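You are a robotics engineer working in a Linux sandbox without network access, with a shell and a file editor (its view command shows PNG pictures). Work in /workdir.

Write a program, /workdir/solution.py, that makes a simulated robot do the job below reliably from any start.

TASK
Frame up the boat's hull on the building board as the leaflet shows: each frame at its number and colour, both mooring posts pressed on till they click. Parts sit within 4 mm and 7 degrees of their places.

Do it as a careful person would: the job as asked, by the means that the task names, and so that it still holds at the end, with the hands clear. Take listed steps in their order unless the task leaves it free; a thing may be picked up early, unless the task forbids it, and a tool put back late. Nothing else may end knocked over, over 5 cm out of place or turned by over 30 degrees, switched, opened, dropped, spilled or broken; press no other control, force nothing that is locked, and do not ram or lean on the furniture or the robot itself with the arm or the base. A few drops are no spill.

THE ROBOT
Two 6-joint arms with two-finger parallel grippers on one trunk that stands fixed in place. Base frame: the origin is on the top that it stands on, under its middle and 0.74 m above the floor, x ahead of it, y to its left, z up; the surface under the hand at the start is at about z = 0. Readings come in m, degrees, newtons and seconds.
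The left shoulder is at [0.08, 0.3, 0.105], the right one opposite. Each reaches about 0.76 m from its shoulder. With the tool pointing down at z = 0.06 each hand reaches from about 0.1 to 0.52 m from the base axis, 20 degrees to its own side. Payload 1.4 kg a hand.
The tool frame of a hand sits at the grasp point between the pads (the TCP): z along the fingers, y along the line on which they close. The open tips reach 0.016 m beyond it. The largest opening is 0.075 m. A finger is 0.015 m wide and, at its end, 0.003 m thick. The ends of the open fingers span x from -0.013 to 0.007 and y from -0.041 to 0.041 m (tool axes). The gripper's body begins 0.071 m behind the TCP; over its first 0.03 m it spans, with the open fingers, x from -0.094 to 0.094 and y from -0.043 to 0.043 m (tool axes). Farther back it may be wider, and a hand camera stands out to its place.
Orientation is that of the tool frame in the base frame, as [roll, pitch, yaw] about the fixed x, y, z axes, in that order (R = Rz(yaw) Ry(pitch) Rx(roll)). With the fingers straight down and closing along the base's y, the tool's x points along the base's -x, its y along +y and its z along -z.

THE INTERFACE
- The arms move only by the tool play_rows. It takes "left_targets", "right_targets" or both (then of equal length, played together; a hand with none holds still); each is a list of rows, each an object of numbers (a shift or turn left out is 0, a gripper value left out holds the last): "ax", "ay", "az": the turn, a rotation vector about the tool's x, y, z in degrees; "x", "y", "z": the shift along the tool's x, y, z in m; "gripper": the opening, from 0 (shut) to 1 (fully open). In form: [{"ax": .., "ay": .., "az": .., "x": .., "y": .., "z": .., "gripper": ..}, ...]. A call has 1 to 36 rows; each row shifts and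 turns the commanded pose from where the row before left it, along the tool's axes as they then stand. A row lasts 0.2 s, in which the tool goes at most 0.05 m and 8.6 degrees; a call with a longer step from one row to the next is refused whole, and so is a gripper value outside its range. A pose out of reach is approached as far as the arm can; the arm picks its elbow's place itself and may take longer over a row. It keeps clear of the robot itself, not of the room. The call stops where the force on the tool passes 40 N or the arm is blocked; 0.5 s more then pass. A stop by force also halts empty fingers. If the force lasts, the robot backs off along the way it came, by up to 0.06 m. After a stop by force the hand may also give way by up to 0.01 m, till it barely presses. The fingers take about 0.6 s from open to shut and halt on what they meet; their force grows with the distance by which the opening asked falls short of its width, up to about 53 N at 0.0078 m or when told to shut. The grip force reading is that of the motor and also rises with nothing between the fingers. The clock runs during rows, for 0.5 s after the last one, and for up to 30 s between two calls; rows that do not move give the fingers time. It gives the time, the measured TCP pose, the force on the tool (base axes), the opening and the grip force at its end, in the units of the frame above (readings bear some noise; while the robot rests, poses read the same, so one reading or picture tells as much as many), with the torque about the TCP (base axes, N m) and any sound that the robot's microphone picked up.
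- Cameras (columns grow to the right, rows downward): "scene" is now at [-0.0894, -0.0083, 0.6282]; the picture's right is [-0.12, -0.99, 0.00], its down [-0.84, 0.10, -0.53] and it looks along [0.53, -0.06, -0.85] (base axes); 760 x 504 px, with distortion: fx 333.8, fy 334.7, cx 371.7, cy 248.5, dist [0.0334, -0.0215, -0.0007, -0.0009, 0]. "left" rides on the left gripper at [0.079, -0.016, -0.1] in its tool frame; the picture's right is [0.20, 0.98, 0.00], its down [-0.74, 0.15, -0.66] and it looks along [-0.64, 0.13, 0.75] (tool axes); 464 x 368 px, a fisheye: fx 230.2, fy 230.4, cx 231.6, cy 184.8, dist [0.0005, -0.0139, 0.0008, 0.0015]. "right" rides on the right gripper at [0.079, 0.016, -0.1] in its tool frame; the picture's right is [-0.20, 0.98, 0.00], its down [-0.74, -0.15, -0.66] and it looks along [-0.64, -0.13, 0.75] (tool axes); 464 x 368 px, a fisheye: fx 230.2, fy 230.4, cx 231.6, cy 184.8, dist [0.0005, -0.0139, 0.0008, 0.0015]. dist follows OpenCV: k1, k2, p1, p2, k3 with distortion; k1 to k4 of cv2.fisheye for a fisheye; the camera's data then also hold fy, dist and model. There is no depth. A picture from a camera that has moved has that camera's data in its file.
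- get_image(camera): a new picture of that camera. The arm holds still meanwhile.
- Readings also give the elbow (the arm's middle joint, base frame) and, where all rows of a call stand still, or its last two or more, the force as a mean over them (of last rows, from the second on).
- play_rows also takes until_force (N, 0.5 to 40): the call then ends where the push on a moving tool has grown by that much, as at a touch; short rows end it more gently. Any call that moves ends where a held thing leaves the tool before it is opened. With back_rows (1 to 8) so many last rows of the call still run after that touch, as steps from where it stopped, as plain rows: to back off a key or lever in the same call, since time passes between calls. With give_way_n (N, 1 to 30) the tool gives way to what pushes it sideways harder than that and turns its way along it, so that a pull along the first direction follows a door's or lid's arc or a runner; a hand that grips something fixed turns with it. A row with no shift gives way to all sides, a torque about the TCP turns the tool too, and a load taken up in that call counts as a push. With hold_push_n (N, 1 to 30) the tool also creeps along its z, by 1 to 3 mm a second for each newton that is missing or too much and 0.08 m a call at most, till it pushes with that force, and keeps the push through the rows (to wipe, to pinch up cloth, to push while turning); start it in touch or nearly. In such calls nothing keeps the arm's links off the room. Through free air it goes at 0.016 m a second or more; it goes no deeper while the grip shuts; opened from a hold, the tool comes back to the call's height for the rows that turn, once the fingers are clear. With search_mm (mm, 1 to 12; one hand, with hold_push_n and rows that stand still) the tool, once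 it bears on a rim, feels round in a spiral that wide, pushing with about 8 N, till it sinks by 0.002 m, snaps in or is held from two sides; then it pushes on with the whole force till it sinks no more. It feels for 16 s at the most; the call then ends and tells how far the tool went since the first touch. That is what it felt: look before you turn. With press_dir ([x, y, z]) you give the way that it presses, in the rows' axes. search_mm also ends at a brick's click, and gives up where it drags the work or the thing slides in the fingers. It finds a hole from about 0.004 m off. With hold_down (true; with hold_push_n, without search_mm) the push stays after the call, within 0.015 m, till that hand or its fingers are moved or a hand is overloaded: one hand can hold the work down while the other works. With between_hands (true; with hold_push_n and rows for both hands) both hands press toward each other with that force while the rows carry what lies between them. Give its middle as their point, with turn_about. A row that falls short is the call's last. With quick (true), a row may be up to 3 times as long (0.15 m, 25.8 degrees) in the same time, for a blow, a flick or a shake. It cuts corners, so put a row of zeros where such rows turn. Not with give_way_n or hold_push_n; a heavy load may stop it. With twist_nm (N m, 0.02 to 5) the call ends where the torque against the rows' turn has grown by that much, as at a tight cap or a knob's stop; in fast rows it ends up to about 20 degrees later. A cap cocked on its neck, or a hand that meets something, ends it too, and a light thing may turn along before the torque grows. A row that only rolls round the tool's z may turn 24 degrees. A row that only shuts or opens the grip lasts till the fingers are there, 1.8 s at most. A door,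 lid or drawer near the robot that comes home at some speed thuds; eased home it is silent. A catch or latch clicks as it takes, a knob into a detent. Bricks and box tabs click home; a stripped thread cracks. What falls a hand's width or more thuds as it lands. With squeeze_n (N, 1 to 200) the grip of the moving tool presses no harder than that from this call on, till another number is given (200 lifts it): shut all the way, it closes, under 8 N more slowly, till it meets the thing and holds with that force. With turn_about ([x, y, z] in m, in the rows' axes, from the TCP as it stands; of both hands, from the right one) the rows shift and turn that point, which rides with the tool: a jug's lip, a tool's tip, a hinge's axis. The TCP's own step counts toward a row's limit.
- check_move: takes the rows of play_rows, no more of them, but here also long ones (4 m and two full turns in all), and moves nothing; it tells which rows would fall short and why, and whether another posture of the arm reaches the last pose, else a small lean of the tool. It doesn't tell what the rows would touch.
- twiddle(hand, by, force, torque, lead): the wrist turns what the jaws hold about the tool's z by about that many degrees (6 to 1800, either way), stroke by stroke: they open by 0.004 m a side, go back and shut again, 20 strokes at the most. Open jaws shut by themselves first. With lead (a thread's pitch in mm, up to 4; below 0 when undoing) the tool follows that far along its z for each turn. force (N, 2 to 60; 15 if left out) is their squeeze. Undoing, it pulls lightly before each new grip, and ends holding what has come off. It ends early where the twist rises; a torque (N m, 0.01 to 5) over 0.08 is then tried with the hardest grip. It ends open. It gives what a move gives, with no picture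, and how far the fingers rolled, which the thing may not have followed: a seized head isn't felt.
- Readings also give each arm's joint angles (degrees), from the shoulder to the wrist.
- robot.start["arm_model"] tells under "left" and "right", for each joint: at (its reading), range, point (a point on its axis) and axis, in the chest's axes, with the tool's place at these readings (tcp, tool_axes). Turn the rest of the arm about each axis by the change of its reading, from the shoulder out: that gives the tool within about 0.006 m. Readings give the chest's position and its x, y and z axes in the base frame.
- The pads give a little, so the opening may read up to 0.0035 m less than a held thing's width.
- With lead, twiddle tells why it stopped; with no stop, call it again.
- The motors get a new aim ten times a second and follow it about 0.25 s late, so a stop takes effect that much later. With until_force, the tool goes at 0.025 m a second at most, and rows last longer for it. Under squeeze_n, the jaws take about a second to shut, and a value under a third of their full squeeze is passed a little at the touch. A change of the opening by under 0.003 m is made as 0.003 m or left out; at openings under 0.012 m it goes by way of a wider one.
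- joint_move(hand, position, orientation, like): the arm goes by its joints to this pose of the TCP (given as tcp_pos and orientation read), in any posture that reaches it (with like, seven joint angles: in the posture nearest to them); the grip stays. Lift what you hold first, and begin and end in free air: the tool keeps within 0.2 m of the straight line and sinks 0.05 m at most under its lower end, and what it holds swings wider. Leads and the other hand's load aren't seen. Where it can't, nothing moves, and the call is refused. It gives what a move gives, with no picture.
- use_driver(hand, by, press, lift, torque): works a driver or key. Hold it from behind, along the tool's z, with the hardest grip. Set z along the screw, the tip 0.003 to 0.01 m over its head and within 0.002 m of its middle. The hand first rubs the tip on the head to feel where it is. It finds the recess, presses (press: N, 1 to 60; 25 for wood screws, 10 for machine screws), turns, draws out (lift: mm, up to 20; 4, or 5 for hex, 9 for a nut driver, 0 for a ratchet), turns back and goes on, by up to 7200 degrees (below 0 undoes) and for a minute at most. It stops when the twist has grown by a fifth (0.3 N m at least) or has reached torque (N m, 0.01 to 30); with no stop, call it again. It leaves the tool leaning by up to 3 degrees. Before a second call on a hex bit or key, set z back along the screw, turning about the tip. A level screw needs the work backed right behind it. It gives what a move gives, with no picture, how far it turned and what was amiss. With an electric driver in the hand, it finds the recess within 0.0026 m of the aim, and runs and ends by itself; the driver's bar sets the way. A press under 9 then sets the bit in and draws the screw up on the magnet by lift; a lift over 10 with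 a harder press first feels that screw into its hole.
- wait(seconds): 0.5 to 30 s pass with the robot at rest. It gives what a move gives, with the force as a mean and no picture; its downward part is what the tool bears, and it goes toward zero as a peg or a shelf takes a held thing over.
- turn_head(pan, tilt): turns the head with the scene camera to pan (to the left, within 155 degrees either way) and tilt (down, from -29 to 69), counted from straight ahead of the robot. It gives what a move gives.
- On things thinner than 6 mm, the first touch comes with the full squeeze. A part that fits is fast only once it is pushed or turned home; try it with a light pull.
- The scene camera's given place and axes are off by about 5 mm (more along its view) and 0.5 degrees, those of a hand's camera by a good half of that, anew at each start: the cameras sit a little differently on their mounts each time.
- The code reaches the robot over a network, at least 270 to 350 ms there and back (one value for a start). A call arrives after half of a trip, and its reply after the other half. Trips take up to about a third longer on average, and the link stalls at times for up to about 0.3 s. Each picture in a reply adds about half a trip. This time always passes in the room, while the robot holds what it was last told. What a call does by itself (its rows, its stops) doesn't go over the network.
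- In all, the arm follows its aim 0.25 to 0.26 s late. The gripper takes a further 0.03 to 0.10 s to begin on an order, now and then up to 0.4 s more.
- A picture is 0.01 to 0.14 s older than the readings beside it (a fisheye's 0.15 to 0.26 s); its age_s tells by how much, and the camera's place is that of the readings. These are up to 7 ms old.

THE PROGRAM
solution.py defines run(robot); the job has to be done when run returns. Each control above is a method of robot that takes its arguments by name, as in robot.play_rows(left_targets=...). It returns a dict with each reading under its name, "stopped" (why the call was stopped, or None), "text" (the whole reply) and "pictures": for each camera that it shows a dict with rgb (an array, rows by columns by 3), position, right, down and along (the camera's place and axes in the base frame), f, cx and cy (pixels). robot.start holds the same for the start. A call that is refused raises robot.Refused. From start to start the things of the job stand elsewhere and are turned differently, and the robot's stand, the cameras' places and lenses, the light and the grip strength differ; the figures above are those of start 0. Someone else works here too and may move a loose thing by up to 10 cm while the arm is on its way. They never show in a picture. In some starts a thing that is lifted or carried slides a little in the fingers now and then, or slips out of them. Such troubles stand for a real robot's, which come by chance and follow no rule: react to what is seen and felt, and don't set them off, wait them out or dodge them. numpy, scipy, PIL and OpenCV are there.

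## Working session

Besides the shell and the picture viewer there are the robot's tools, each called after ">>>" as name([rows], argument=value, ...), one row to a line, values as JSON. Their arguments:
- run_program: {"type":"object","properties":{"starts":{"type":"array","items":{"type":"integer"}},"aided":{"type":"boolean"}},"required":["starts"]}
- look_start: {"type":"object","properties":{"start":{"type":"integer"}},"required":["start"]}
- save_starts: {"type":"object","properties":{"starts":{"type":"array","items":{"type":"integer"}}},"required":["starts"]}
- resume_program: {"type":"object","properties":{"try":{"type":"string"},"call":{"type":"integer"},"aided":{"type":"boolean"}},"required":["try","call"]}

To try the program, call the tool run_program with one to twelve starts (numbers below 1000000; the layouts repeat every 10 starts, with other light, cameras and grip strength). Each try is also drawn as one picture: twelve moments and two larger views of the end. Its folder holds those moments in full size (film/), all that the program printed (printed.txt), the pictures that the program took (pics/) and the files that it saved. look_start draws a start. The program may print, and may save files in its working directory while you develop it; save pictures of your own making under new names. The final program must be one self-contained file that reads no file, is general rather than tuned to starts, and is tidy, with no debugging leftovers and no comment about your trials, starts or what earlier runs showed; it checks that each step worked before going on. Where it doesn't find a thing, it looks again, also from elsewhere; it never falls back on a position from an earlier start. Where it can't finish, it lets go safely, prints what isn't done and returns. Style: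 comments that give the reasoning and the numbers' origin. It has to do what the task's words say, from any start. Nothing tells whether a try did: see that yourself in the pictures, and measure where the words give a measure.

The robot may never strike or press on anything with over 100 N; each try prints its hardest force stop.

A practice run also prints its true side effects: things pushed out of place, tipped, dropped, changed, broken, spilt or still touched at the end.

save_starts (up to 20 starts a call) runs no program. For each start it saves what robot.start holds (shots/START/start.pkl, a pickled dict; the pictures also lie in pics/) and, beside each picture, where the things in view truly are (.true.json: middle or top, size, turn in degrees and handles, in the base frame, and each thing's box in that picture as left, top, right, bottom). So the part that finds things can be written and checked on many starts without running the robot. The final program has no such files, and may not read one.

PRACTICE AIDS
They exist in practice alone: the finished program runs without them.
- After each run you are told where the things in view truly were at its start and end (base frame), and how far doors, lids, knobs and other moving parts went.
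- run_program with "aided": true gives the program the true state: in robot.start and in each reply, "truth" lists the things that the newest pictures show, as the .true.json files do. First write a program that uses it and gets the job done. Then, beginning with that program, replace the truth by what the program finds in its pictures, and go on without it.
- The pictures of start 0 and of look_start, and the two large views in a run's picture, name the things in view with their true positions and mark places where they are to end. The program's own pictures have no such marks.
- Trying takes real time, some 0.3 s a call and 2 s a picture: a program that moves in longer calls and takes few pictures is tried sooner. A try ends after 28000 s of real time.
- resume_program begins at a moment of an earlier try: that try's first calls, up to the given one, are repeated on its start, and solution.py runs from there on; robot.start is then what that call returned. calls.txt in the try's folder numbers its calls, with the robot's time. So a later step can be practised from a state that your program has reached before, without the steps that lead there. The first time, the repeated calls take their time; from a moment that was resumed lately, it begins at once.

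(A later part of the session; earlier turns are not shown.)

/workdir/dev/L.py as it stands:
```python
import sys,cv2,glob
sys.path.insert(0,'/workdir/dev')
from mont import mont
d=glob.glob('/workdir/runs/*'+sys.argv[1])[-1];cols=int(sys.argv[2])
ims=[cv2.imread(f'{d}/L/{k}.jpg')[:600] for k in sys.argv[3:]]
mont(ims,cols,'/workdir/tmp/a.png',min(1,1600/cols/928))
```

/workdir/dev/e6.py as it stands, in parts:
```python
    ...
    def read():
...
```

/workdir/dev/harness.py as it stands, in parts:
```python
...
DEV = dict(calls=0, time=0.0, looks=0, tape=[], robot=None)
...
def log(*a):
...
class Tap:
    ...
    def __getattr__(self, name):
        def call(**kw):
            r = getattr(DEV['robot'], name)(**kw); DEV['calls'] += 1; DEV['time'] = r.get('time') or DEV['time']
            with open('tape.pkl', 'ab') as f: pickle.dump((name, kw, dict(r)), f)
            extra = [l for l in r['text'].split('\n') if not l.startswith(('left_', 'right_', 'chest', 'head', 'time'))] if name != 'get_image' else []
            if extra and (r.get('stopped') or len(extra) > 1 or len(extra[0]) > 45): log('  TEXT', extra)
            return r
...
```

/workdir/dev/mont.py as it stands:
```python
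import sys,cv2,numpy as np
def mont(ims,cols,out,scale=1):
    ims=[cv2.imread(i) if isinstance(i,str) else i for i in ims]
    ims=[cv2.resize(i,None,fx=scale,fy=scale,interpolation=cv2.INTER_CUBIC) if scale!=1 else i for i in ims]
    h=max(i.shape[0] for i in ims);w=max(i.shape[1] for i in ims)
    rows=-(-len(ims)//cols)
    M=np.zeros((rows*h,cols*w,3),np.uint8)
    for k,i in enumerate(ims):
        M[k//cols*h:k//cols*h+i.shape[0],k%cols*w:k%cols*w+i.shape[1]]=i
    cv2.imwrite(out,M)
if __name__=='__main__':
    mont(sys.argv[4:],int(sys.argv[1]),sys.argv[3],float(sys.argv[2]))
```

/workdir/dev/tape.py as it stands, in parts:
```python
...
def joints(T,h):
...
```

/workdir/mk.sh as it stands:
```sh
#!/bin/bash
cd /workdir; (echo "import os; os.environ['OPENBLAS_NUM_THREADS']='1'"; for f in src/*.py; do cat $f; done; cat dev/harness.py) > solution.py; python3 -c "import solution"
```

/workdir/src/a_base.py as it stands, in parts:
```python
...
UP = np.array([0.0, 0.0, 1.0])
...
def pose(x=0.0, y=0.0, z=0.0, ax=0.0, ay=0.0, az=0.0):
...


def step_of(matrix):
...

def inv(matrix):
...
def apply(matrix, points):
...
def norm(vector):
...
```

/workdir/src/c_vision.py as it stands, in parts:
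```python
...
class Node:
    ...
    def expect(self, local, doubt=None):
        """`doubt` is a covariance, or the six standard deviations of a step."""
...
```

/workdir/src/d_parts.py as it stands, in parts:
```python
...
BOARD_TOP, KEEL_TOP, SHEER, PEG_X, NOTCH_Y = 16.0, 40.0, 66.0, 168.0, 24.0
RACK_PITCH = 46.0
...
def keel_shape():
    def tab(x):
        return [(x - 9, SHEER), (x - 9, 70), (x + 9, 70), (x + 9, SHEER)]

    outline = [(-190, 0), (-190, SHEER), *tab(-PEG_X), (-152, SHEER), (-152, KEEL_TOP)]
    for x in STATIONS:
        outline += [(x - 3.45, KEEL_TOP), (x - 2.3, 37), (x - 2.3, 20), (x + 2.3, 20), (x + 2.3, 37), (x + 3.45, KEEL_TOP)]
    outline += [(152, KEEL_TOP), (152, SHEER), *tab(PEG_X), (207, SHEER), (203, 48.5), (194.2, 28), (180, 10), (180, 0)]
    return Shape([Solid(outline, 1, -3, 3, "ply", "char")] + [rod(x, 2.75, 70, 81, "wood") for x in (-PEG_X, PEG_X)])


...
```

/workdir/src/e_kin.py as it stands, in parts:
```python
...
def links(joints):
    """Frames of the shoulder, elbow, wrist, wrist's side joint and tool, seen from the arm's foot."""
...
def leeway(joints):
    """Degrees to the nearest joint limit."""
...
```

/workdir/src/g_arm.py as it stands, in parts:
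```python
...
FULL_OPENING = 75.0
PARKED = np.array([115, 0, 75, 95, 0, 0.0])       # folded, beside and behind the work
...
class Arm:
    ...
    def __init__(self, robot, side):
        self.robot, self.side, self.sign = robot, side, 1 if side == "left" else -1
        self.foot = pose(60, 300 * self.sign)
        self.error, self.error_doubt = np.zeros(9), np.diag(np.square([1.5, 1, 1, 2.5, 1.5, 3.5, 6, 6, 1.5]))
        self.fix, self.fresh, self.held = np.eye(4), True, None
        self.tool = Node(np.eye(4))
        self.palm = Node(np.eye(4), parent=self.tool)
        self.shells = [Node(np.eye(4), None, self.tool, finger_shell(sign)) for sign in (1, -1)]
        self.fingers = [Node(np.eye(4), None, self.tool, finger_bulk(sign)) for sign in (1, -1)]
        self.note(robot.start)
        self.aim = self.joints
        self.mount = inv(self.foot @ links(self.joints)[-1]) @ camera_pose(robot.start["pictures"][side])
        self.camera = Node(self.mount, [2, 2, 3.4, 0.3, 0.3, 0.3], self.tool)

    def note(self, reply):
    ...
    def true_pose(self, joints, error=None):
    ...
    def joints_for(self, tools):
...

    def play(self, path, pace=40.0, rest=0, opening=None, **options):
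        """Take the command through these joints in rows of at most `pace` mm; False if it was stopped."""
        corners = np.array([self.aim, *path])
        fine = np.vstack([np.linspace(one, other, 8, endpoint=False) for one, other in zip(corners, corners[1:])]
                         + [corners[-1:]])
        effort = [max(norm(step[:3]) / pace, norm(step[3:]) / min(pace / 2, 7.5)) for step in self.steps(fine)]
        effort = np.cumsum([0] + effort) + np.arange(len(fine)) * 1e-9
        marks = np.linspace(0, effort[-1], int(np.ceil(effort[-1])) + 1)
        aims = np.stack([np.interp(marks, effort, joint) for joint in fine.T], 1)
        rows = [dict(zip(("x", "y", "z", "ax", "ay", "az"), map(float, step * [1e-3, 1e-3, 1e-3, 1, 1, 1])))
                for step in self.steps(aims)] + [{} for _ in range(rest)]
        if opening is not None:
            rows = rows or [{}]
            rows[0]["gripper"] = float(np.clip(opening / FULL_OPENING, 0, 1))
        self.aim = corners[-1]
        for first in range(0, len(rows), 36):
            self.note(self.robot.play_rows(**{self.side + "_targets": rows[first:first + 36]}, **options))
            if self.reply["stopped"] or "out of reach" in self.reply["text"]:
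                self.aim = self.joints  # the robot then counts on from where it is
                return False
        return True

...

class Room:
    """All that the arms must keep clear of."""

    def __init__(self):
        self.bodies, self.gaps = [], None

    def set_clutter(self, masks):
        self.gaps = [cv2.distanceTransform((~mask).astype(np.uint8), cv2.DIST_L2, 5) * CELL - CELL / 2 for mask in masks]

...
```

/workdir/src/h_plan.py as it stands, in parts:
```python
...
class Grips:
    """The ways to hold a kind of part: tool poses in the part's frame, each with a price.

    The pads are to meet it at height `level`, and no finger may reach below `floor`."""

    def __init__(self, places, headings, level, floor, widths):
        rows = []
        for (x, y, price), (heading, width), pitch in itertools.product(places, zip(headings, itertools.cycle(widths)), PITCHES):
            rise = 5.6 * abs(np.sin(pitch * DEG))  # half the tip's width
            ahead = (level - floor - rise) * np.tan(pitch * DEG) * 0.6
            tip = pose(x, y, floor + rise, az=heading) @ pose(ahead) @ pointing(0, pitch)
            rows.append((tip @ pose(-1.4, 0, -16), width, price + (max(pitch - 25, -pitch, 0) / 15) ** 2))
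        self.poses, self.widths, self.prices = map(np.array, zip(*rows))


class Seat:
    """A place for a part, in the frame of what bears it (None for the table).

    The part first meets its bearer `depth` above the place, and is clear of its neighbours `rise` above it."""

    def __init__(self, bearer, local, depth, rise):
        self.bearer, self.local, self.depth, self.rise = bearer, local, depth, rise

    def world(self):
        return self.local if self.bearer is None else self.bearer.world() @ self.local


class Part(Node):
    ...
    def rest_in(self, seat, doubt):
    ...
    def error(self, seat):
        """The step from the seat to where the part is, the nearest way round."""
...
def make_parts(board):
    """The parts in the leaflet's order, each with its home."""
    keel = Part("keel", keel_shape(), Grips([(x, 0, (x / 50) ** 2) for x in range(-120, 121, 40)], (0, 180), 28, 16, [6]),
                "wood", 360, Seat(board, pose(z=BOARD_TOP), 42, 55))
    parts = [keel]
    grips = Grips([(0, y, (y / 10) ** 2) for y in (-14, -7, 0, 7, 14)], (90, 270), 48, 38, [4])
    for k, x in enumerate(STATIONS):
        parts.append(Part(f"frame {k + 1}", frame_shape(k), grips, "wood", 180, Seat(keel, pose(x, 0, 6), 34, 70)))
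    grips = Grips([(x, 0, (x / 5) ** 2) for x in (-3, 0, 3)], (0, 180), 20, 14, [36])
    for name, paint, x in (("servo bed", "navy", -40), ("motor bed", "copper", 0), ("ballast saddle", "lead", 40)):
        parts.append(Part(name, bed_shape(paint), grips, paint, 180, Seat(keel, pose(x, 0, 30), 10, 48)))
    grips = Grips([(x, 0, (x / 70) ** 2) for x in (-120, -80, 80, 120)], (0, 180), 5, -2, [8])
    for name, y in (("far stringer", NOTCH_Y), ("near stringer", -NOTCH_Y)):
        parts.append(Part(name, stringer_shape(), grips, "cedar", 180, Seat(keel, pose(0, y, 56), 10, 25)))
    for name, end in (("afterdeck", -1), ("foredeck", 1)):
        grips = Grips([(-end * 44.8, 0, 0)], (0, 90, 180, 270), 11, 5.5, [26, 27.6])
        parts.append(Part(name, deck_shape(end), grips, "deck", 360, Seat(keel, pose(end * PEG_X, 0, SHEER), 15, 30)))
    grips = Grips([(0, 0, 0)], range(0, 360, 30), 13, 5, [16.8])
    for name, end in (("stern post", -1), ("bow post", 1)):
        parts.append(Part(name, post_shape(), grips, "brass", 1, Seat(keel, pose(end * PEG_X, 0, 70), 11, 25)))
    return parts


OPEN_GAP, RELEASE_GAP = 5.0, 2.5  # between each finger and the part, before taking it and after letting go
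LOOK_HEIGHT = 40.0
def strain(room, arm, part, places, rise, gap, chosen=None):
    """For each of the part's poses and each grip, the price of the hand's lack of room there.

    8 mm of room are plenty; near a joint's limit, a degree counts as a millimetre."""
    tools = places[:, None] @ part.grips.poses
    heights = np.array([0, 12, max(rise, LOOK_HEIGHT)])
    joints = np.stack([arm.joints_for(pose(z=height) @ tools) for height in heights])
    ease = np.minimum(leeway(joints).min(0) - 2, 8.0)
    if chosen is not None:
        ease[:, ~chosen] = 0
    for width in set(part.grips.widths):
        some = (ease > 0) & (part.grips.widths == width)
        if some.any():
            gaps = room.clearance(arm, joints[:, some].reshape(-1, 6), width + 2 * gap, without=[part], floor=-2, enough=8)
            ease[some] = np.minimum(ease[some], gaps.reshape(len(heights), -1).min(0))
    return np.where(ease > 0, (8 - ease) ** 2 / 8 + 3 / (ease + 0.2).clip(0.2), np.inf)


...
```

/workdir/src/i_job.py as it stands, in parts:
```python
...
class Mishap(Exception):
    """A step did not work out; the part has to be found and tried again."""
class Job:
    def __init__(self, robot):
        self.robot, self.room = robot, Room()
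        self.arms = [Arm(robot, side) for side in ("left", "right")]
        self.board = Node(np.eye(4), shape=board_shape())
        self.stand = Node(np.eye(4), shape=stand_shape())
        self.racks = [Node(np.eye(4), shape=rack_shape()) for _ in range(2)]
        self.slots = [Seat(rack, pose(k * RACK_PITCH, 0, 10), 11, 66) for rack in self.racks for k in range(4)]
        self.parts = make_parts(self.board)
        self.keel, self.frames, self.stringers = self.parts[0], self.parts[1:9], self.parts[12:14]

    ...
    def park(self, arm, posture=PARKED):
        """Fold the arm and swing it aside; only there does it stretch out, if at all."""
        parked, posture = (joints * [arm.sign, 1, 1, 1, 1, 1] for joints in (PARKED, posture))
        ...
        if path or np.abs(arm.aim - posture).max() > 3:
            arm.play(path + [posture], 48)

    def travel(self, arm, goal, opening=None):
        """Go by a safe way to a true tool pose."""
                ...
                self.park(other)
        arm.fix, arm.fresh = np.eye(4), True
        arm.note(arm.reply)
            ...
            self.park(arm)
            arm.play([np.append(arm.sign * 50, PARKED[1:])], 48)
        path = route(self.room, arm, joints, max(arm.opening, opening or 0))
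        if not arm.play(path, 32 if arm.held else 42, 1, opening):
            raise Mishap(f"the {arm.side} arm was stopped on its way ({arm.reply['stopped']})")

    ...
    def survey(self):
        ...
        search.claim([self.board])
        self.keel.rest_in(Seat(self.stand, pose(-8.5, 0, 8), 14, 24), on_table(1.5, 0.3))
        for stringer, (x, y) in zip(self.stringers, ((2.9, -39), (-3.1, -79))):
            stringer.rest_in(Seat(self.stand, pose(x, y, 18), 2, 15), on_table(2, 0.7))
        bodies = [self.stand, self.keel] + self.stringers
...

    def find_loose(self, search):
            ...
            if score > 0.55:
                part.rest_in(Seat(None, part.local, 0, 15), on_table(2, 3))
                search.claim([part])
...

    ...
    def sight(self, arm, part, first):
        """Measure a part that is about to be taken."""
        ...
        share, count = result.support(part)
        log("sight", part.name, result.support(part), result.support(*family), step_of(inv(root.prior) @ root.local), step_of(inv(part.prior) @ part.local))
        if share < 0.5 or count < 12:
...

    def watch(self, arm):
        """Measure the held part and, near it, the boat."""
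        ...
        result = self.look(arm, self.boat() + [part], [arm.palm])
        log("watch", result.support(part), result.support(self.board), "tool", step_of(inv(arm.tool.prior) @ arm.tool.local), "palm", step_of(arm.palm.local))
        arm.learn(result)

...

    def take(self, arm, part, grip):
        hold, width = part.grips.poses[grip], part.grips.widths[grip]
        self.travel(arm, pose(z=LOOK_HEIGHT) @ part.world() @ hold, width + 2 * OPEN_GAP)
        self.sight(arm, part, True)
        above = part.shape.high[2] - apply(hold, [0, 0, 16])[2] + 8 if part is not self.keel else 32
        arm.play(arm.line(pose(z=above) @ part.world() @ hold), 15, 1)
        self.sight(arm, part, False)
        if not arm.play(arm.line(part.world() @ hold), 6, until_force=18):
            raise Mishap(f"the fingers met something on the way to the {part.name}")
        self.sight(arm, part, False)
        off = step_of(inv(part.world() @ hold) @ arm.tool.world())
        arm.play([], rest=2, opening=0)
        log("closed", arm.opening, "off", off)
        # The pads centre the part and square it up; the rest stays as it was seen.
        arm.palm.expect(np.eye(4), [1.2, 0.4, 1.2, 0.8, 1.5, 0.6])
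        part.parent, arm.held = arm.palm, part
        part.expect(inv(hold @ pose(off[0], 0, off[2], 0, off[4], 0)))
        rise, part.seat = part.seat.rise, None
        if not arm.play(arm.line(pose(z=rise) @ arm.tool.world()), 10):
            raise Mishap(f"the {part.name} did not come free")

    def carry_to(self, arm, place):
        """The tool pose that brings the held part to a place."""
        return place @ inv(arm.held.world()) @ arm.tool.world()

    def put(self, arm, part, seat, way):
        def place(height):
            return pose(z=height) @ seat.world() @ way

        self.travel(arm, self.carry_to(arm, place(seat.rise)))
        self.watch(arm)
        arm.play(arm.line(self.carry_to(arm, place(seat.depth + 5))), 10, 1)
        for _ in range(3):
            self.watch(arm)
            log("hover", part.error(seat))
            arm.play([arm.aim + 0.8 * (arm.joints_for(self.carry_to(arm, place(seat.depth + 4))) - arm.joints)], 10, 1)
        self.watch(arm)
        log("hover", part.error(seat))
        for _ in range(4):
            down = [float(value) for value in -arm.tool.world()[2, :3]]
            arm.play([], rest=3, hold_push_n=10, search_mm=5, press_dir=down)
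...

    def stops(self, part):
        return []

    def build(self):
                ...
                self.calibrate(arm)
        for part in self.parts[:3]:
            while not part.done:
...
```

View /workdir/tmp/a.png

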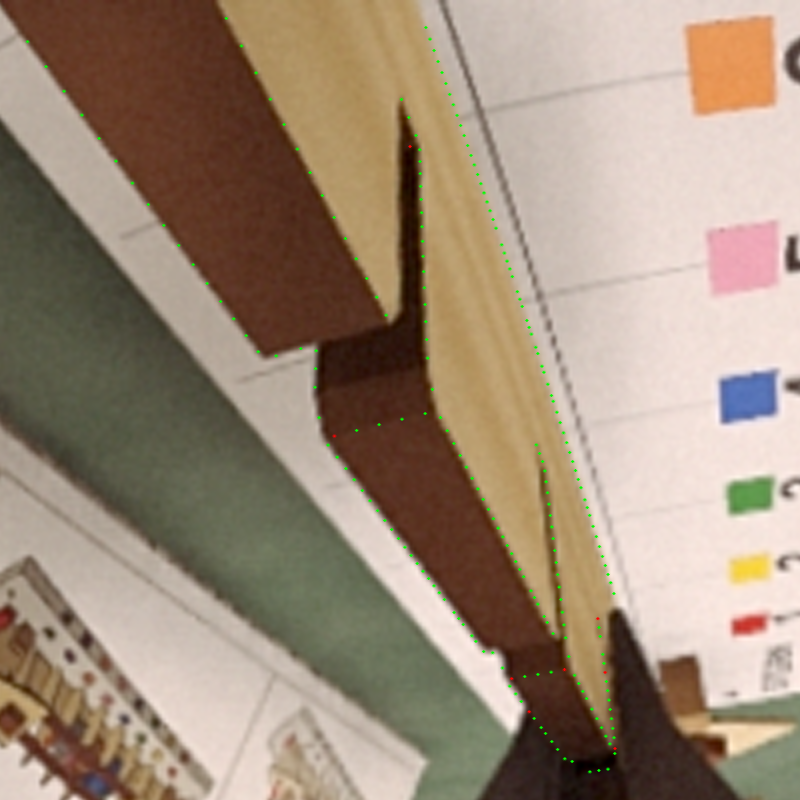

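```bash
cd /workdir && python3 - <<'E'
p='src/d_parts.py';s=open(p).read()
s=s.replace("(x - 3.45, KEEL_TOP), (x - 2.3, 37), (x - 2.3, 20), (x + 2.3, 20), (x + 2.3, 37), (x + 3.45, KEEL_TOP)","(x - 3.5, KEEL_TOP), (x - 2.3, 38), (x - 2.3, 20), (x + 2.3, 20), (x + 2.3, 38), (x + 3.5, KEEL_TOP)")
open(p,'w').write(s)

p='src/g_arm.py';s=open(p).read()
a=s.index('    def play(self, path');b=s.index('class Room:')
s=s[:a]+'''    def play(self, aims, opening=None, **options):
        """Take the command through these joints, one in each row; False if the call was stopped."""
        rows = [dict(zip(("x", "y", "z", "ax", "ay", "az"), map(float, step * [1e-3, 1e-3, 1e-3, 1, 1, 1])))
                for step in self.steps([self.aim, *aims])]
        if opening is not None:
            rows[0]["gripper"] = float(np.clip(opening / FULL_OPENING, 0, 1))
        self.aim = aims[-1]
        for first in range(0, len(rows), 36):
            self.note(self.robot.play_rows(**{self.side + "_targets": rows[first:first + 36]}, **options))
            if self.reply["stopped"] or "out of reach" in self.reply["text"]:
                self.aim = self.joints  # the robot then counts on from where it is
                return False
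        return True

    @staticmethod
    def steps(joints):
        tools = links(np.array(joints))[-1]
        return [step_of(inv(one) @ other) for one, other in zip(tools, tools[1:])]

    def paced(self, path, pace, rest=0):
        """Aims along a path of joints, at most `pace` mm apart, and `rest` more at its end."""
        corners = np.array([self.aim, *path])
        fine = np.vstack([np.linspace(one, other, 8, endpoint=False) for one, other in zip(corners, corners[1:])]
                         + [corners[-1:]])
        effort = [max(norm(step[:3]) / pace, norm(step[3:]) / min(pace / 2, 7.5)) for step in self.steps(fine)]
        effort = np.cumsum([0] + effort) + np.arange(len(fine)) * 1e-9
        marks = np.linspace(0, effort[-1], int(np.ceil(effort[-1])) + 1)[1:]
        return [*np.stack([np.interp(marks, effort, joint) for joint in fine.T], 1)] + [corners[-1]] * rest

    def aim_for(self, tools):
        return self.joints_for(tools) + self.lag

    def line(self, goal, pace, rest=0):
        """Aims along the straight line to a true pose."""
        start = self.true_pose(self.aim - self.lag) @ self.fix
        step = step_of(inv(start) @ goal)
        shares = np.linspace(0, 1, 2 + int(norm(step[:3]) / 15))[1:]
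        return self.paced(self.aim_for(np.array([start @ pose(*step * share) for share in shares])), pace, rest)

    def glide(self, goal):
        """Come down to a true pose so that it can be hit again.

        The joints stick, so small corrections do nothing or too much.  Each joint is
        therefore backed off past its friction and eased in from the side that the way
        on down keeps it on.  It then trails its aim by much the same `lag` every time."""
        aim = self.aim_for(goal)
        back = self.aim_for(pose(z=10) @ goal) - aim
        back = np.where(back < -0.01, -1, 1) * np.maximum(np.abs(back), [0, 0.8, 0.8, 1.4, 1.5, 1.5])
        done = self.play(self.paced([aim + back], 12, 1) + [aim + back * share for share in (0.7, 0.45, 0.25, 0.1, 0, 0)])
        self.glides += 1
        self.lag = self.lag + (self.aim - self.joints - self.lag) / min(self.glides, 2) * done
        return done

    def grip(self, opening):
        self.play([self.aim] * 2, opening)


'''+s[b:]
s=s.replace("self.fix, self.fresh, self.held = np.eye(4), True, None","self.fix, self.fresh, self.held = np.eye(4), True, None\n        self.lag, self.glides = np.zeros(6), 0")
open(p,'w').write(s)

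p='src/h_plan.py';s=open(p).read()
a=s.index('class Seat:');b=s.index('    def world(self):\n        return self.local if self.bearer')
s=s[:a]+'''class Seat:
    """A place for a part, in the frame of what bears it (None for the table).

    The part is clear of its neighbours `rise` above the place.  On the way down it can
    catch at the `gates`: each is a height, the x to pass it at, and how far to sway in x and y."""

    def __init__(self, bearer, local, rise, gates=()):
        self.bearer, self.local, self.rise, self.gates = bearer, local, rise, gates

'''+s[b:]
s=s.replace("Seat(board, pose(z=BOARD_TOP), 42, 55)","Seat(board, pose(z=BOARD_TOP), 55, [(22, 12, 0, 4), (9, -3, 3, 0)])")
s=s.replace("Seat(keel, pose(x, 0, 6), 34, 70)","Seat(keel, pose(x, 0, 6), 70, [(34, 0, 3, 4), (20, 0, 4, 0), (14, 0, 0, 4)])")
s=s.replace("Seat(keel, pose(x, 0, 30), 10, 48)","Seat(keel, pose(x, 0, 30), 48, [(36, 0, 4, 0), (10, 0, 0, 4)])")
s=s.replace("Seat(keel, pose(0, y, 56), 10, 25)","Seat(keel, pose(0, y, 56), 25, [(10, 0, 3, 4)])")
s=s.replace("Seat(keel, pose(end * PEG_X, 0, SHEER), 15, 30)","Seat(keel, pose(end * PEG_X, 0, SHEER), 30, [(15, 0, 0, 4), (4, 0, 4, 3)])")
s=s.replace("Seat(keel, pose(end * PEG_X, 0, 70), 11, 25)","Seat(keel, pose(end * PEG_X, 0, 70), 25, [(11, 0, 4, 4)])")
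s=s.replace('''"wood", 360, Seat(board''','''"ply", 360, Seat(board''').replace('''grips, "wood", 180, Seat(keel, pose(x, 0, 6)''','''grips, "ply", 180, Seat(keel, pose(x, 0, 6)''')
s=s.replace("    ease = np.minimum(leeway(joints).min(0) - 2, 8.0)","    ease = np.minimum(leeway(joints).min(0) - 2, 8.0)\n    stretched = ((40 - joints[1, ..., 2]).clip(0) / 12) ** 2  # a nearly straight elbow is hard to steer")
s=s.replace("return np.where(ease > 0, (8 - ease) ** 2 / 8 + 3 / (ease + 0.2).clip(0.2), np.inf)","return np.where(ease > 0, (8 - ease) ** 2 / 8 + 3 / (ease + 0.2).clip(0.2) + stretched, np.inf)")
open(p,'w').write(s)

p='src/i_job.py';s=open(p).read()
s=s.replace("pose(k * RACK_PITCH, 0, 10), 11, 66)","pose(k * RACK_PITCH, 0, 10), 66, [(10.5, 0, 4, 0)])")
s=s.replace("pose(-8.5, 0, 8), 14, 24)","pose(-8.5, 0, 8), 24)").replace("pose(x, y, 18), 2, 15)","pose(x, y, 18), 15)").replace("Seat(None, part.local, 0, 15)","Seat(None, part.local, 15)")
s=s.replace("arm.play(path + [posture], 48)","arm.play(arm.paced(path + [posture], 48))")
s=s.replace("arm.play([np.append(arm.sign * 50, PARKED[1:])], 48)","arm.play(arm.paced([np.append(arm.sign * 50, PARKED[1:])], 48))")
s=s.replace("arm.play(path, 32 if arm.held else 42, 1, opening)","arm.play(arm.paced(path, 32 if arm.held else 42, 1), opening)")
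s=s.replace("arm.fix, arm.fresh = np.eye(4), True","arm.fix, arm.fresh, arm.lag, arm.glides = np.eye(4), True, np.zeros(6), 0")
a=s.index('    def take(self');b=s.index('    def stops(self')
s=s[:a]+'''    def take(self, arm, part, grip):
        hold, width = part.grips.poses[grip], part.grips.widths[grip]
        self.travel(arm, pose(z=LOOK_HEIGHT) @ part.world() @ hold, width + 2 * OPEN_GAP)
        self.sight(arm, part, True)
        above = part.grips.top - apply(hold, [0, 0, 16])[2] + 8
        for _ in range(3):
            arm.glide(pose(z=above) @ part.world() @ hold)
            self.sight(arm, part, False)
            off = apply(inv(part.world()) @ arm.tool.world(), [0, 0, 10]) - apply(hold, [0, 0, 10]) - UP * above
            log("  over", off)
            if norm(off) < 1.5:
                break
        if not arm.play(arm.line(part.world() @ hold, 6), until_force=18):
            raise Mishap(f"the fingers met something on the way to the {part.name}")
        off = step_of(inv(part.world() @ hold) @ arm.tool.world())
        arm.grip(0)
        log("closed", arm.opening, "off", off)
        # The pads centre the part and square it up; the rest stays as it was seen.
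        arm.palm.expect(np.eye(4), [1.2, 0.4, 1.2, 0.8, 1.5, 0.6])
        part.parent, arm.held = arm.palm, part
        part.expect(inv(hold @ pose(off[0], 0, off[2], 0, off[4], 0)))
        rise, part.seat = part.seat.rise, None
        if not arm.play(arm.line(pose(z=rise) @ arm.tool.world(), 10)):
            raise Mishap(f"the {part.name} did not come free")

    def put(self, arm, part, seat, way):
        def tool(x=0.0, y=0.0, z=0.0):
            """The tool pose that holds the part so far from its place."""
            return seat.world() @ pose(x, y, z) @ way @ inv(part.world()) @ arm.tool.world()

        height, x = seat.gates[0][:2]
        self.travel(arm, tool(x, 0, seat.rise))
        self.watch(arm)
        for _ in range(4):
            arm.glide(tool(x, 0, height + 3))
            self.watch(arm)
            off = part.error(seat) - [x, 0, height + 3, 0, 0, 0]
            log("  hover", off)
            if norm(off[:2]) < 0.8:
                break
        if DEV.get("hook"):
            DEV["hook"](self, arm, part, seat, tool)
        for height, x, sway_x, sway_y in seat.gates:
            if part.error(seat)[2] > height + 5:
                arm.play(arm.line(tool(x, 0, height + 3), 4))
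            arm.play(arm.line(tool(x, 0, height - 4), 2.5))
            log("  gate", height, part.error(seat))
            for size in (1, 1.5, 2):
                if part.error(seat)[2] < height - 2.2:
                    break
                self.watch(arm)
                log("    stuck", part.error(seat))
                phase = np.linspace(0, 1, 31)[1:]
                swell = size * np.minimum(1, 6 * (1 - phase))
                arm.play([arm.aim_for(tool(x + sway_x * s * np.sin(4 * np.pi * p), sway_y * s * np.sin(6 * np.pi * p), height - 4))
                          for p, s in zip(phase, swell)])
                log("    swayed", part.error(seat))
            else:
                self.watch(arm)
                raise Mishap(f"the {part.name} does not go in")
        arm.play(arm.line(tool(0, 0, -3), 3))
        self.watch(arm)
        log("  down", part.error(seat))
        arm.play(arm.line(tool(0, 0, 0), 3))
        arm.grip(arm.opening + 2 * RELEASE_GAP + 3)
        local = inv(seat.bearer.world()) @ part.world()
        part.rest_in(seat, [1.5, 1.5, 2, 2, 2, 2])
        part.expect(local)
        arm.held = None
        arm.play(arm.line(pose(z=35) @ arm.tool.world(), 12, 1))
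        self.sight(arm, part, False)
        log("RESULT", part.name, part.error(seat))
        part.doubt = np.diag(np.square([0.4, 0.4, 0.2, 0.3, 0.3, 0.3]))
        part.done = seat is part.home

'''+s[b:]
s=s.replace('''        log("sight", part.name''','''        log("      sight", part.name''').replace('log("watch"','log("      watch"')
s=s.replace("self.parts[:3]","self.parts[:5]")
open(p,'w').write(s)
p='src/h_plan.py';s=open(p).read()
s=s.replace('''    The pads are to meet it at height `level`, and no finger may reach below `floor`."""

    def __init__(self, places, headings, level, floor, widths):
        rows = []''','''    The pads are to meet it at height `level`, below its `top` there, and no finger may reach below `floor`."""

    def __init__(self, places, headings, top, level, floor, widths):
        self.top, rows = top, []''')
s=s.replace("(0, 180), 28, 16, [6]","(0, 180), 40, 28, 16, [6]").replace("(90, 270), 48, 38","(90, 270), 60, 48, 38").replace("(0, 180), 20, 14","(0, 180), 32, 20, 14").replace("(0, 180), 5, -2","(0, 180), 10, 5, -2").replace("270), 11, 5.5","270), 16, 11, 5.5").replace("30), 13, 5,","30), 21, 13, 5,")
open(p,'w').write(s)
p='dev/harness.py';s=open(p).read()
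s=s.replace("if not l.startswith(('left_', 'right_', 'chest', 'head', 'time'))]","if not l.startswith(('left_', 'right_', 'chest', 'head', 'time')) and 'joints allow' not in l and l.strip()]")
open(p,'w').write(s)
E
cat > lg.sh <<'E'
#!/bin/bash
# lg.sh RUN [maxindent] [from-regex] : compact log
d=$(ls -d /workdir/runs/*$1 | tail -1); n=${2:-4}
awk -v n=$n -v f="${3:-.}" '$0~f{on=1} on{s=$0; sub(/^[0-9]+ #[0-9]+ L[0-9]+ /,"",s); match(s,/^ */); if (RLENGTH<=n) print}' $d/log.txt | cut -c1-${W:-170}
E
chmod +x lg.sh; ./mk.sh
```

```text
(no output)
```

>>> run_program(starts=[14,12], aided=true)

```text
start 14: the program ran to its end; ended at 118 s after 51 calls; force stops 0; side effects: hf keel is still touched; picture: runs/015_start14/film.png
truly, at the start (base frame, m): plywood keel middle [0.274, 0.208, 0.049], turned -90.0 degrees; hull frame middle [0.182, -0.176, 0.04], turned -96.0 degrees; hull frame middle [0.228, -0.181, 0.04], turned -96.0 degrees; hull frame middle [0.274, -0.186, 0.04], turned -96.0 degrees; hull frame middle [0.32, -0.191, 0.04], turned -96.0 degrees; hull frame middle [0.278, -0.333, 0.04], turned -87.0 degrees; hull frame middle [0.324, -0.331, 0.04], turned -87.0 degrees; hull frame middle [0.369, -0.329, 0.04], turned -87.0 degrees; hull frame middle [0.415, -0.326, 0.04], turned -87.0 degrees; motor bed middle [0.3, -0.508, 0.016], turned -77.0 degrees; servo bed middle [0.356, -0.45, 0.016], turned -111.0 degrees; ballast saddle middle [0.515, -0.454, 0.012], turned -84.0 degrees; deck stringer middle [0.195, 0.211, 0.023], turned -90.0 degrees; deck stringer middle [0.235, 0.205, 0.023], turned -90.0 degrees; pointed foredeck middle [0.614, -0.318, 0.008], turned -91.0 degrees; rounded afterdeck middle [0.493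, 0.331, 0.008], turned -125.0 degrees
truly, at the end (base frame, m): plywood keel middle [0.49, -0.02, 0.08], turned -90.0 degrees; hull frame middle [0.182, -0.176, 0.04], turned -96.0 degrees; hull frame middle [0.228, -0.181, 0.04], turned -96.0 degrees; hull frame middle [0.274, -0.186, 0.04], turned -96.0 degrees; hull frame middle [0.32, -0.191, 0.04], turned -96.0 degrees; hull frame middle [0.278, -0.333, 0.04], turned -87.0 degrees; hull frame middle [0.324, -0.331, 0.04], turned -87.0 degrees; hull frame middle [0.369, -0.329, 0.04], turned -87.0 degrees; hull frame middle [0.415, -0.326, 0.04], turned -87.0 degrees; motor bed middle [0.3, -0.508, 0.016], turned -77.0 degrees; servo bed middle [0.356, -0.45, 0.016], turned -111.0 degrees; ballast saddle middle [0.515, -0.454, 0.012], turned -84.0 degrees; deck stringer middle [0.198, 0.211, 0.023], turned -90.0 degrees; deck stringer middle [0.238, 0.205, 0.023], turned -90.0 degrees; pointed foredeck middle [0.614, -0.318, 0.008], turned -91.0 degrees; rounded afterdeck middle [0.493, 0.331, 0.008], turned -125.0 degrees
CRASH Mishap('the keel does not go in')

start 12: the program ran to its end; ended at 298 s after 148 calls; force stops 0; side effects: none; picture: runs/015_start12/film.png
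truly, at the start (base frame, m): plywood keel middle [0.356, 0.266, 0.049], turned -100.0 degrees; hull frame middle [0.239, -0.227, 0.04], turned -76.0 degrees; hull frame middle [0.284, -0.217, 0.04], turned -76.0 degrees; hull frame middle [0.328, -0.206, 0.04], turned -76.0 degrees; hull frame middle [0.373, -0.195, 0.04], turned -76.0 degrees; hull frame middle [0.258, -0.358, 0.04], turned -84.0 degrees; hull frame middle [0.304, -0.353, 0.04], turned -84.0 degrees; hull frame middle [0.35, -0.348, 0.04], turned -84.0 degrees; hull frame middle [0.396, -0.343, 0.04], turned -84.0 degrees; motor bed middle [0.27, -0.457, 0.016], turned -94.0 degrees; servo bed middle [0.375, -0.444, 0.016], turned -54.0 degrees; ballast saddle middle [0.449, -0.504, 0.012], turned -119.0 degrees; deck stringer middle [0.279, 0.283, 0.023], turned -100.0 degrees; deck stringer middle [0.318, 0.27, 0.023], turned -100.0 degrees; pointed foredeck middle [0.582, -0.337, 0.008], turned -85.0 degrees; rounded afterdeck middle [0.518, 0.318, 0.008], turned -54.0 degrees
truly, at the end (base frame, m): plywood keel middle [0.489, -0.008, 0.059], turned -90.0 degrees; hull frame middle [0.241, -0.227, 0.04], turned -77.0 degrees; hull frame middle [0.489, 0.14, 0.054], turned 0.0 degrees; hull frame middle [0.331, -0.206, 0.04], turned -77.0 degrees; hull frame middle [0.489, 0.02, 0.054], turned -180.0 degrees; hull frame middle [0.261, -0.358, 0.04], turned -84.0 degrees; hull frame middle [0.307, -0.353, 0.04], turned -84.0 degrees; hull frame middle [0.489, 0.06, 0.054], turned 0.0 degrees; hull frame middle [0.398, -0.343, 0.04], turned -84.0 degrees; motor bed middle [0.27, -0.457, 0.016], turned -94.0 degrees; servo bed middle [0.375, -0.444, 0.016], turned -54.0 degrees; ballast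 saddle middle [0.449, -0.504, 0.012], turned -119.0 degrees; deck stringer middle [0.28, 0.283, 0.023], turned -100.0 degrees; deck stringer middle [0.318, 0.27, 0.023], turned -100.0 degrees; pointed foredeck middle [0.582, -0.337, 0.008], turned -85.0 degrees; rounded afterdeck middle [0.518, 0.318, 0.008], turned -54.0 degrees
```

```bash
cd /workdir && ./lg.sh 015_start14 4 CHECKP; ./lg.sh 015_start12 4 CHECKP
```

```text
58 #22 L14 CHECKPOINT call 22 cpu 11.02
58 #22 L14 PLAN keel right 35.00 [-1.4 0.0 24.9]
66 #26 L16   over [4.2 -2.4 -4.9]
68 #28 L17   over [1.9 1.9 0.6]
71 #30 L18   over [0.9 2.1 -1.8]
75 #32 L18 closed 5.30 off [0.3 -0.3 -2.0 0.3 -0.1 0.3]
84 #37 L20   hover [2.0 -0.9 -2.8 -0.7 0.2 0.7]
87 #39 L21   hover [1.8 -0.5 -3.7 -0.6 -0.6 -0.2]
90 #41 L22   hover [1.4 -0.4 0.8 -0.9 -0.5 0.0]
93 #43 L23   hover [1.6 0.8 -2.1 0.2 -0.5 -0.4]
95 #44 L23   gate 22 [12.2 2.2 21.1 0.5 -0.0 -0.6]
95 #45 L24     stuck [12.1 2.6 21.8 0.9 0.1 -0.4]
102 #46 L24     swayed [9.9 1.8 20.5 0.6 0.7 -0.6]
102 #47 L25     stuck [10.5 2.3 20.0 0.3 1.0 -1.0]
110 #48 L25     swayed [10.1 1.7 21.2 0.4 0.6 -0.9]
110 #49 L26     stuck [10.2 1.7 20.8 0.2 1.2 -0.8]
117 #50 L26     swayed [11.0 1.2 21.9 0.4 0.5 -0.7]
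117 #51 L27 CRASH Traceback (most recent call last):
  File "solution.py", line 1401, in run
    try: job.build()
  File "solution.py", line 1340, in build
    self.put(arm, part, seat, way)
    ~~~~~~~~^^^^^^^^^^^^^^^^^^^^^^
  File "solution.py", line 1307, in put
    raise Mishap(f"the {part.name} does not go in")
<run_path>.Mishap: the keel does not go in

60 #22 L14 CHECKPOINT call 22 cpu 11.24
60 #22 L14 PLAN keel left 35.00 [1.4 0.0 24.9]
80 #28 L16   over [-2.5 -2.8 2.1]
83 #30 L17   over [-0.61 -0.84 0.71]
87 #32 L17 closed 5.50 off [-0.8 -1.1 -0.2 -0.3 -0.2 -0.0]
97 #37 L19   hover [-5.0 -0.7 -2.0 -1.2 0.5 1.0]
100 #39 L20   hover [-2.5 -1.6 -3.5 -0.6 0.8 0.1]
103 #41 L21   hover [-0.9 -1.7 -1.7 -0.4 0.5 -0.2]
106 #43 L22   hover [-0.6 0.0 3.8 0.7 0.2 -0.2]
110 #45 L22   gate 22 [12.1 -0.1 20.0 0.4 0.0 -0.2]
110 #46 L23     stuck [12.1 -0.8 19.8 -0.3 0.1 -0.2]
117 #47 L23     swayed [14.0 0.3 19.1 0.3 -0.4 -0.1]
121 #49 L23   gate 9 [-2.9 1.3 3.1 0.3 0.1 -0.0]
122 #51 L24   down [-1.3 0.1 0.3 0.9 0.1 -0.1]
127 #55 L25 RESULT keel [0.16 -0.18 0.76 0.03 -0.34 -0.02]
127 #56 L25 CHECKPOINT call 56 cpu 13.36
127 #56 L25 PLAN frame 1 left 35.00 [-0.0 -0.6 46.9]
135 #60 L27   over [0.0 3.5 -3.7]
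138 #62 L28   over [-0.9 0.0 1.2]
143 #64 L28 closed 2.90 off [1.2 -0.3 -0.6 -0.0 0.3 -0.1]
152 #69 L30   hover [-3.4 -0.1 4.6 1.2 0.3 0.9]
156 #71 L31   hover [1.3 -0.7 -0.7 0.5 -0.2 -0.8]
159 #73 L32   hover [-0.97 0.60 0.69 -0.09 0.03 0.16]
162 #75 L33   hover [-0.11 -0.13 -0.05 -0.23 -0.30 0.18]
165 #76 L33   gate 34 [0.3 -0.6 29.4 -0.3 -0.1 -0.2]
168 #78 L33   gate 20 [-0.2 -1.3 16.0 -0.2 -0.1 -0.3]
169 #79 L33   gate 14 [-0.6 -0.5 14.0 0.1 -0.2 -0.6]
169 #80 L34     stuck [-0.3 -0.1 14.8 0.7 -0.0 -0.7]
177 #81 L34     swayed [-0.2 2.2 14.4 0.9 0.0 -0.7]
177 #82 L35     stuck [-0.2 2.7 14.7 1.2 0.2 -0.7]
184 #83 L35     swayed [0.8 4.5 9.2 1.0 -0.2 -0.7]
186 #85 L36   down [0.0 4.8 0.6 0.7 -0.4 -0.8]
192 #89 L37 RESULT frame 1 [-1.1 6.5 -1.9 1.6 -0.1 -0.8]
192 #90 L37 CHECKPOINT call 90 cpu 15.50
192 #91 L37 CHECKPOINT call 91 cpu 15.58
192 #91 L37 PLAN frame 3 right 40.00 [-0.0 13.6 47.1]
210 #97 L39   over [-2.3 1.7 0.8]
214 #99 L40   over [-0.5 -1.0 0.8]
218 #101 L40 closed 3.20 off [-2.3 0.1 -0.6 -0.1 -0.4 0.6]
228 #106 L42   hover [1.1 -4.2 -4.6 -0.9 -0.7 1.1]
231 #108 L43   hover [0.15 0.02 0.43 0.05 -0.06 0.08]
234 #109 L43   gate 34 [1.1 -0.4 29.8 -0.1 0.0 -0.3]
236 #111 L43   gate 20 [0.4 -0.0 15.6 0.0 0.0 -0.4]
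238 #112 L43   gate 14 [0.5 -0.4 10.7 0.0 0.0 -0.4]
240 #114 L44   down [0.36 0.37 -0.36 0.14 0.00 -0.46]
245 #118 L45 RESULT frame 3 [0.45 0.29 -0.54 -0.28 0.04 -0.04]
245 #119 L45 CHECKPOINT call 119 cpu 17.33
245 #119 L45 PLAN frame 4 right 35.00 [0.0 0.6 46.9]
255 #123 L47   over [-1.7 0.6 3.9]
258 #125 L48   over [-0.6 1.4 0.2]
262 #127 L49   over [0.29 0.45 0.13]
266 #129 L49 closed 3.20 off [-0.3 0.2 -1.3 -0.1 -0.0 0.2]
276 #134 L51   hover [1.0 -5.7 -3.6 -1.3 -0.7 0.7]
280 #136 L52   hover [-2.2 2.1 1.9 0.5 0.2 -0.0]
283 #138 L53   hover [-0.60 0.48 0.28 0.05 0.01 -0.01]
285 #139 L53   gate 34 [0.7 -0.3 29.6 -0.1 -0.1 -0.0]
288 #141 L53   gate 20 [0.6 -0.7 15.9 -0.0 -0.1 -0.1]
290 #142 L53   gate 14 [0.9 -0.8 11.0 -0.1 -0.2 -0.1]
292 #144 L54   down [0.5 -1.1 -0.4 0.1 -0.1 -0.3]
297 #148 L55 RESULT frame 4 [0.4 -1.8 0.4 -0.8 -0.2 -0.2]
```

```bash
cd /workdir/dev && python3 tape.py 015_start12 left 35 52 | cut -c1-200; cd ..; ./lg.sh 015_start12 8 '#34 ' | head -14
```

```text
     pic moved [-0.02 -0.02  0.02 -0.2   0.02  0.01]
36 9 [-30.  52.  29.  80. -30. -54.] dcmd [ -0.28  -5.11  16.59 -11.74  -0.21   0.52] lag [ 0.17 -0.17  0.38  0.18  0.18  0.58] [-0.9  2.7 -0.8] [4.7, -2.0, 0.7]
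     pic moved [-0.03 -0.09  0.2  -0.06  0.03 -0.05]
38 8 [-31.  52.  30.  79. -30. -55.] dcmd [-0.47 -0.73  1.13 -1.32 -0.05 -0.73] lag [ 0.15 -0.14  0.66  0.36  0.79  0.7 ] [-1.5  4.8 -3.3] [6.1, -4.4, 0.8]
40 8 [-31.  51.  31.  78. -31. -55.] dcmd [-0.   -0.49  0.57 -0.68 -0.14 -0.02] lag [0.2  0.23 0.04 1.   0.59 0.45] [-2.   5.  -3.7] [5.2, -2.1, 0.5]
42 8 [-31.  51.  31.  78. -31. -54.] dcmd [ 0.01 -0.31  0.52 -0.62 -0.05  0.13] lag [ 0.11  0.33 -1.01  1.86  0.83  0.39] [-1.9  4.9 -0.1] [1.3, 0.7, -1.0]
     pic moved [-0.05  0.08 -0.18  0.18  0.04 -0.03]
44 1 [-30.  52.  30.  79. -31. -54.] dcmd [ 0.04  0.94 -1.27  0.86 -0.27  0.2 ] lag [ 0.07 -0.55  0.48  0.69  0.88  0.19] [-1.8  4.6  0.9] [-2.6, 2.2, -0.2]
45 3 [-30.  51.  32.  77. -31. -54.] dcmd [ 0.   -0.43  2.4  -1.97 -0.   -0.  ] lag [ 0.05 -0.23 -0.04  1.11  0.86  0.26] [-2.1  4.5  0.4] [-0.3, -0.8, -0.1]
     pic moved [-0.05  0.1  -0.14  0.1   0.01 -0.04]
47 30 [-31.  50.  34.  75. -31. -54.] dcmd [-0.11 -0.9   1.75 -1.43  0.26 -0.06] lag [ 0.04 -0.13  0.12  0.59  0.51  0.51] [-1.6  2.8 -0.5] [-3.7, 1.0, -2.4]
48 5 [-29.  48.  40.  73. -31. -56.] dcmd [ 1.5  -2.54  5.87 -2.51 -0.51 -1.63] lag [-0.01  0.12  0.25  0.35  1.05  0.72] [-1.   3.6 -3.7] [4.8, -1.9, 0.1]
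49 3 [-29.  48.  42.  71. -31. -56.] dcmd [ 0.   -0.09  1.75 -1.66 -0.   -0.  ] lag [ 0.1   0.26 -0.06  0.7   0.95  0.38] [-0.7  4.3 -3.4] [4.7, -2.8, 0.0]
50 3 [-29.  48.  43.  69. -31. -56.] dcmd [-0.3   0.39  1.14 -1.7   0.1   0.33] lag [ 0.15 -0.29 -0.16  1.42  0.78  0.14] [-2.2  5.3  1.4] [3.8, -1.5, 5.3]
52 1 [-29.  49.  41.  71. -31. -56.] dcmd [ 0.01  0.69 -1.88  1.75 -0.26 -0.12] lag [ 0.14 -0.77  1.04  0.13  0.8   0.34] [-1.7  4.9  0.4] [-3.6, 1.6, -0.3]
```

```bash
cd /workdir && python3 dev/L.py 015_start12 3 27 33 35 37 43 45
```

```text
(no output)
```

View /workdir/tmp/a.png

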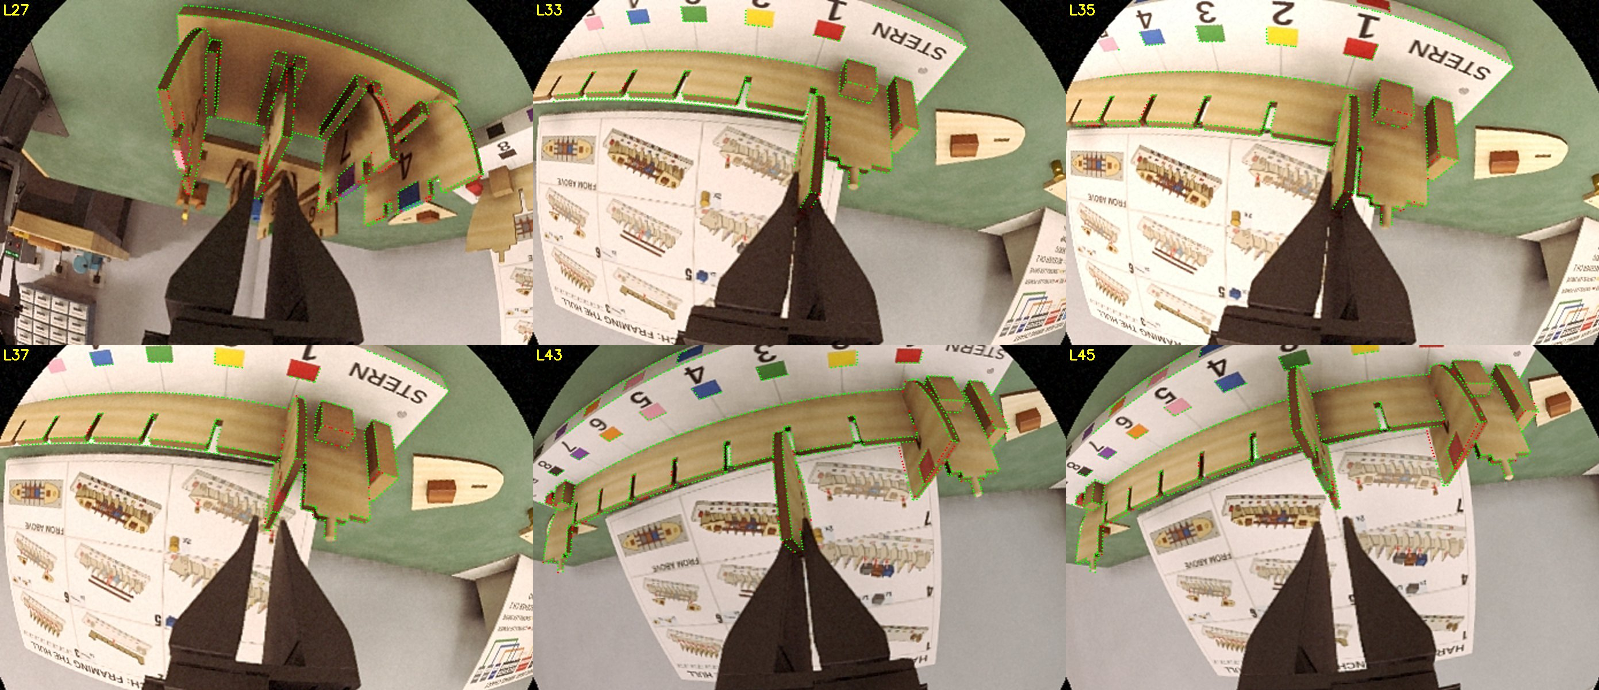

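```bash
cd /workdir && cat > dev/Z.py <<'E'
import sys,cv2,glob
sys.path.insert(0,'/workdir/dev')
from mont import mont
# Z.py RUN cols x0,y0,x1,y1 scale n...
d=glob.glob('/workdir/runs/*'+sys.argv[1])[-1];cols=int(sys.argv[2]);x0,y0,x1,y1=map(int,sys.argv[3].split(','));sc=float(sys.argv[4])
ims=[cv2.putText(cv2.resize(cv2.imread(f'{d}/L/{k}.jpg')[y0:y1,x0:x1],None,fx=sc,fy=sc,interpolation=cv2.INTER_CUBIC),k,(5,22),0,0.8,(0,255,255),2) for k in sys.argv[5:]]
mont(ims,cols,'/workdir/tmp/a.png',1)
E
python3 dev/Z.py 015_start12 4 400,60,590,420 2 29 33 35 37; ./lg.sh 015_start12 8 'PLAN frame 1' | grep -E 'watch|sight' | head -13
```

```text
132 #58 L26       sight frame 1 (0.92,107) (0.87,693) [2.7 -1.5 0.0 -0.0 0.0 0.5] [-0.14 -0.40 -0.01 -0.01 0.20 -0.00]
135 #60 L27       sight frame 1 (0.83,102) (0.85,747) [-0.08 0.34 0.00 -0.00 0.00 -0.04] [-0.17 -0.07 -0.00 -0.05 0.23 -0.01]
138 #62 L28       sight frame 1 (0.93,113) (0.85,736) [0.28 -0.14 0.00 0.00 0.00 -0.03] [-0.17 -0.11 -0.02 -0.11 0.12 -0.01]
149 #67 L29       watch (0.98,97) (0.97,173) tool [1.2 -2.5 -0.4 0.7 0.1 -0.1] palm [-0.18 0.66 -0.58 -0.07 -0.30 -0.42]
152 #69 L30       watch (0.96,94) (0.99,222) tool [-0.32 0.57 -0.08 0.03 -0.04 -0.09] palm [-1.3 0.9 -0.5 -0.1 -1.6 -0.4]
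156 #71 L31       watch (0.98,86) (0.99,212) tool [0.4 -1.1 0.1 0.2 0.0 0.2] palm [-1.4 0.9 -0.3 -0.1 -2.2 -0.3]
159 #73 L32       watch (0.98,82) (0.98,240) tool [-0.23 0.60 -0.16 -0.06 -0.04 -0.07] palm [-1.4 0.9 -0.3 -0.0 -2.0 -0.4]
162 #75 L33       watch (0.95,88) (1.00,236) tool [-0.05 0.33 0.02 -0.05 -0.03 -0.05] palm [-1.5 0.9 -0.3 0.0 -1.9 -0.4]
169 #80 L34       watch (0.98,63) (0.97,206) tool [-0.30 -0.40 -0.79 0.01 -0.25 0.11] palm [-1.5 1.0 -0.1 -0.0 -2.2 -0.3]
177 #82 L35       watch (0.97,75) (0.97,200) tool [-0.21 0.29 -0.09 -0.02 -0.20 0.06] palm [-1.5 1.0 0.1 -0.2 -2.3 -0.3]
186 #85 L36       watch (1.00,72) (0.97,232) tool [-0.10 0.76 0.84 -0.05 -0.01 -0.11] palm [-1.7 0.9 0.1 0.1 -1.8 -0.2]
192 #89 L37       sight frame 1 (0.96,112) (0.97,665) [0.00 0.00 0.00 0.00 0.00 0.00] [1.2 -0.9 -3.8 -0.4 -0.2 -0.0]
207 #95 L38       sight frame 3 (0.91,117) (0.87,653) [-0.86 -0.10 -0.00 -0.00 0.00 0.36] [0.03 0.16 0.01 -0.03 -0.05 0.09]
```

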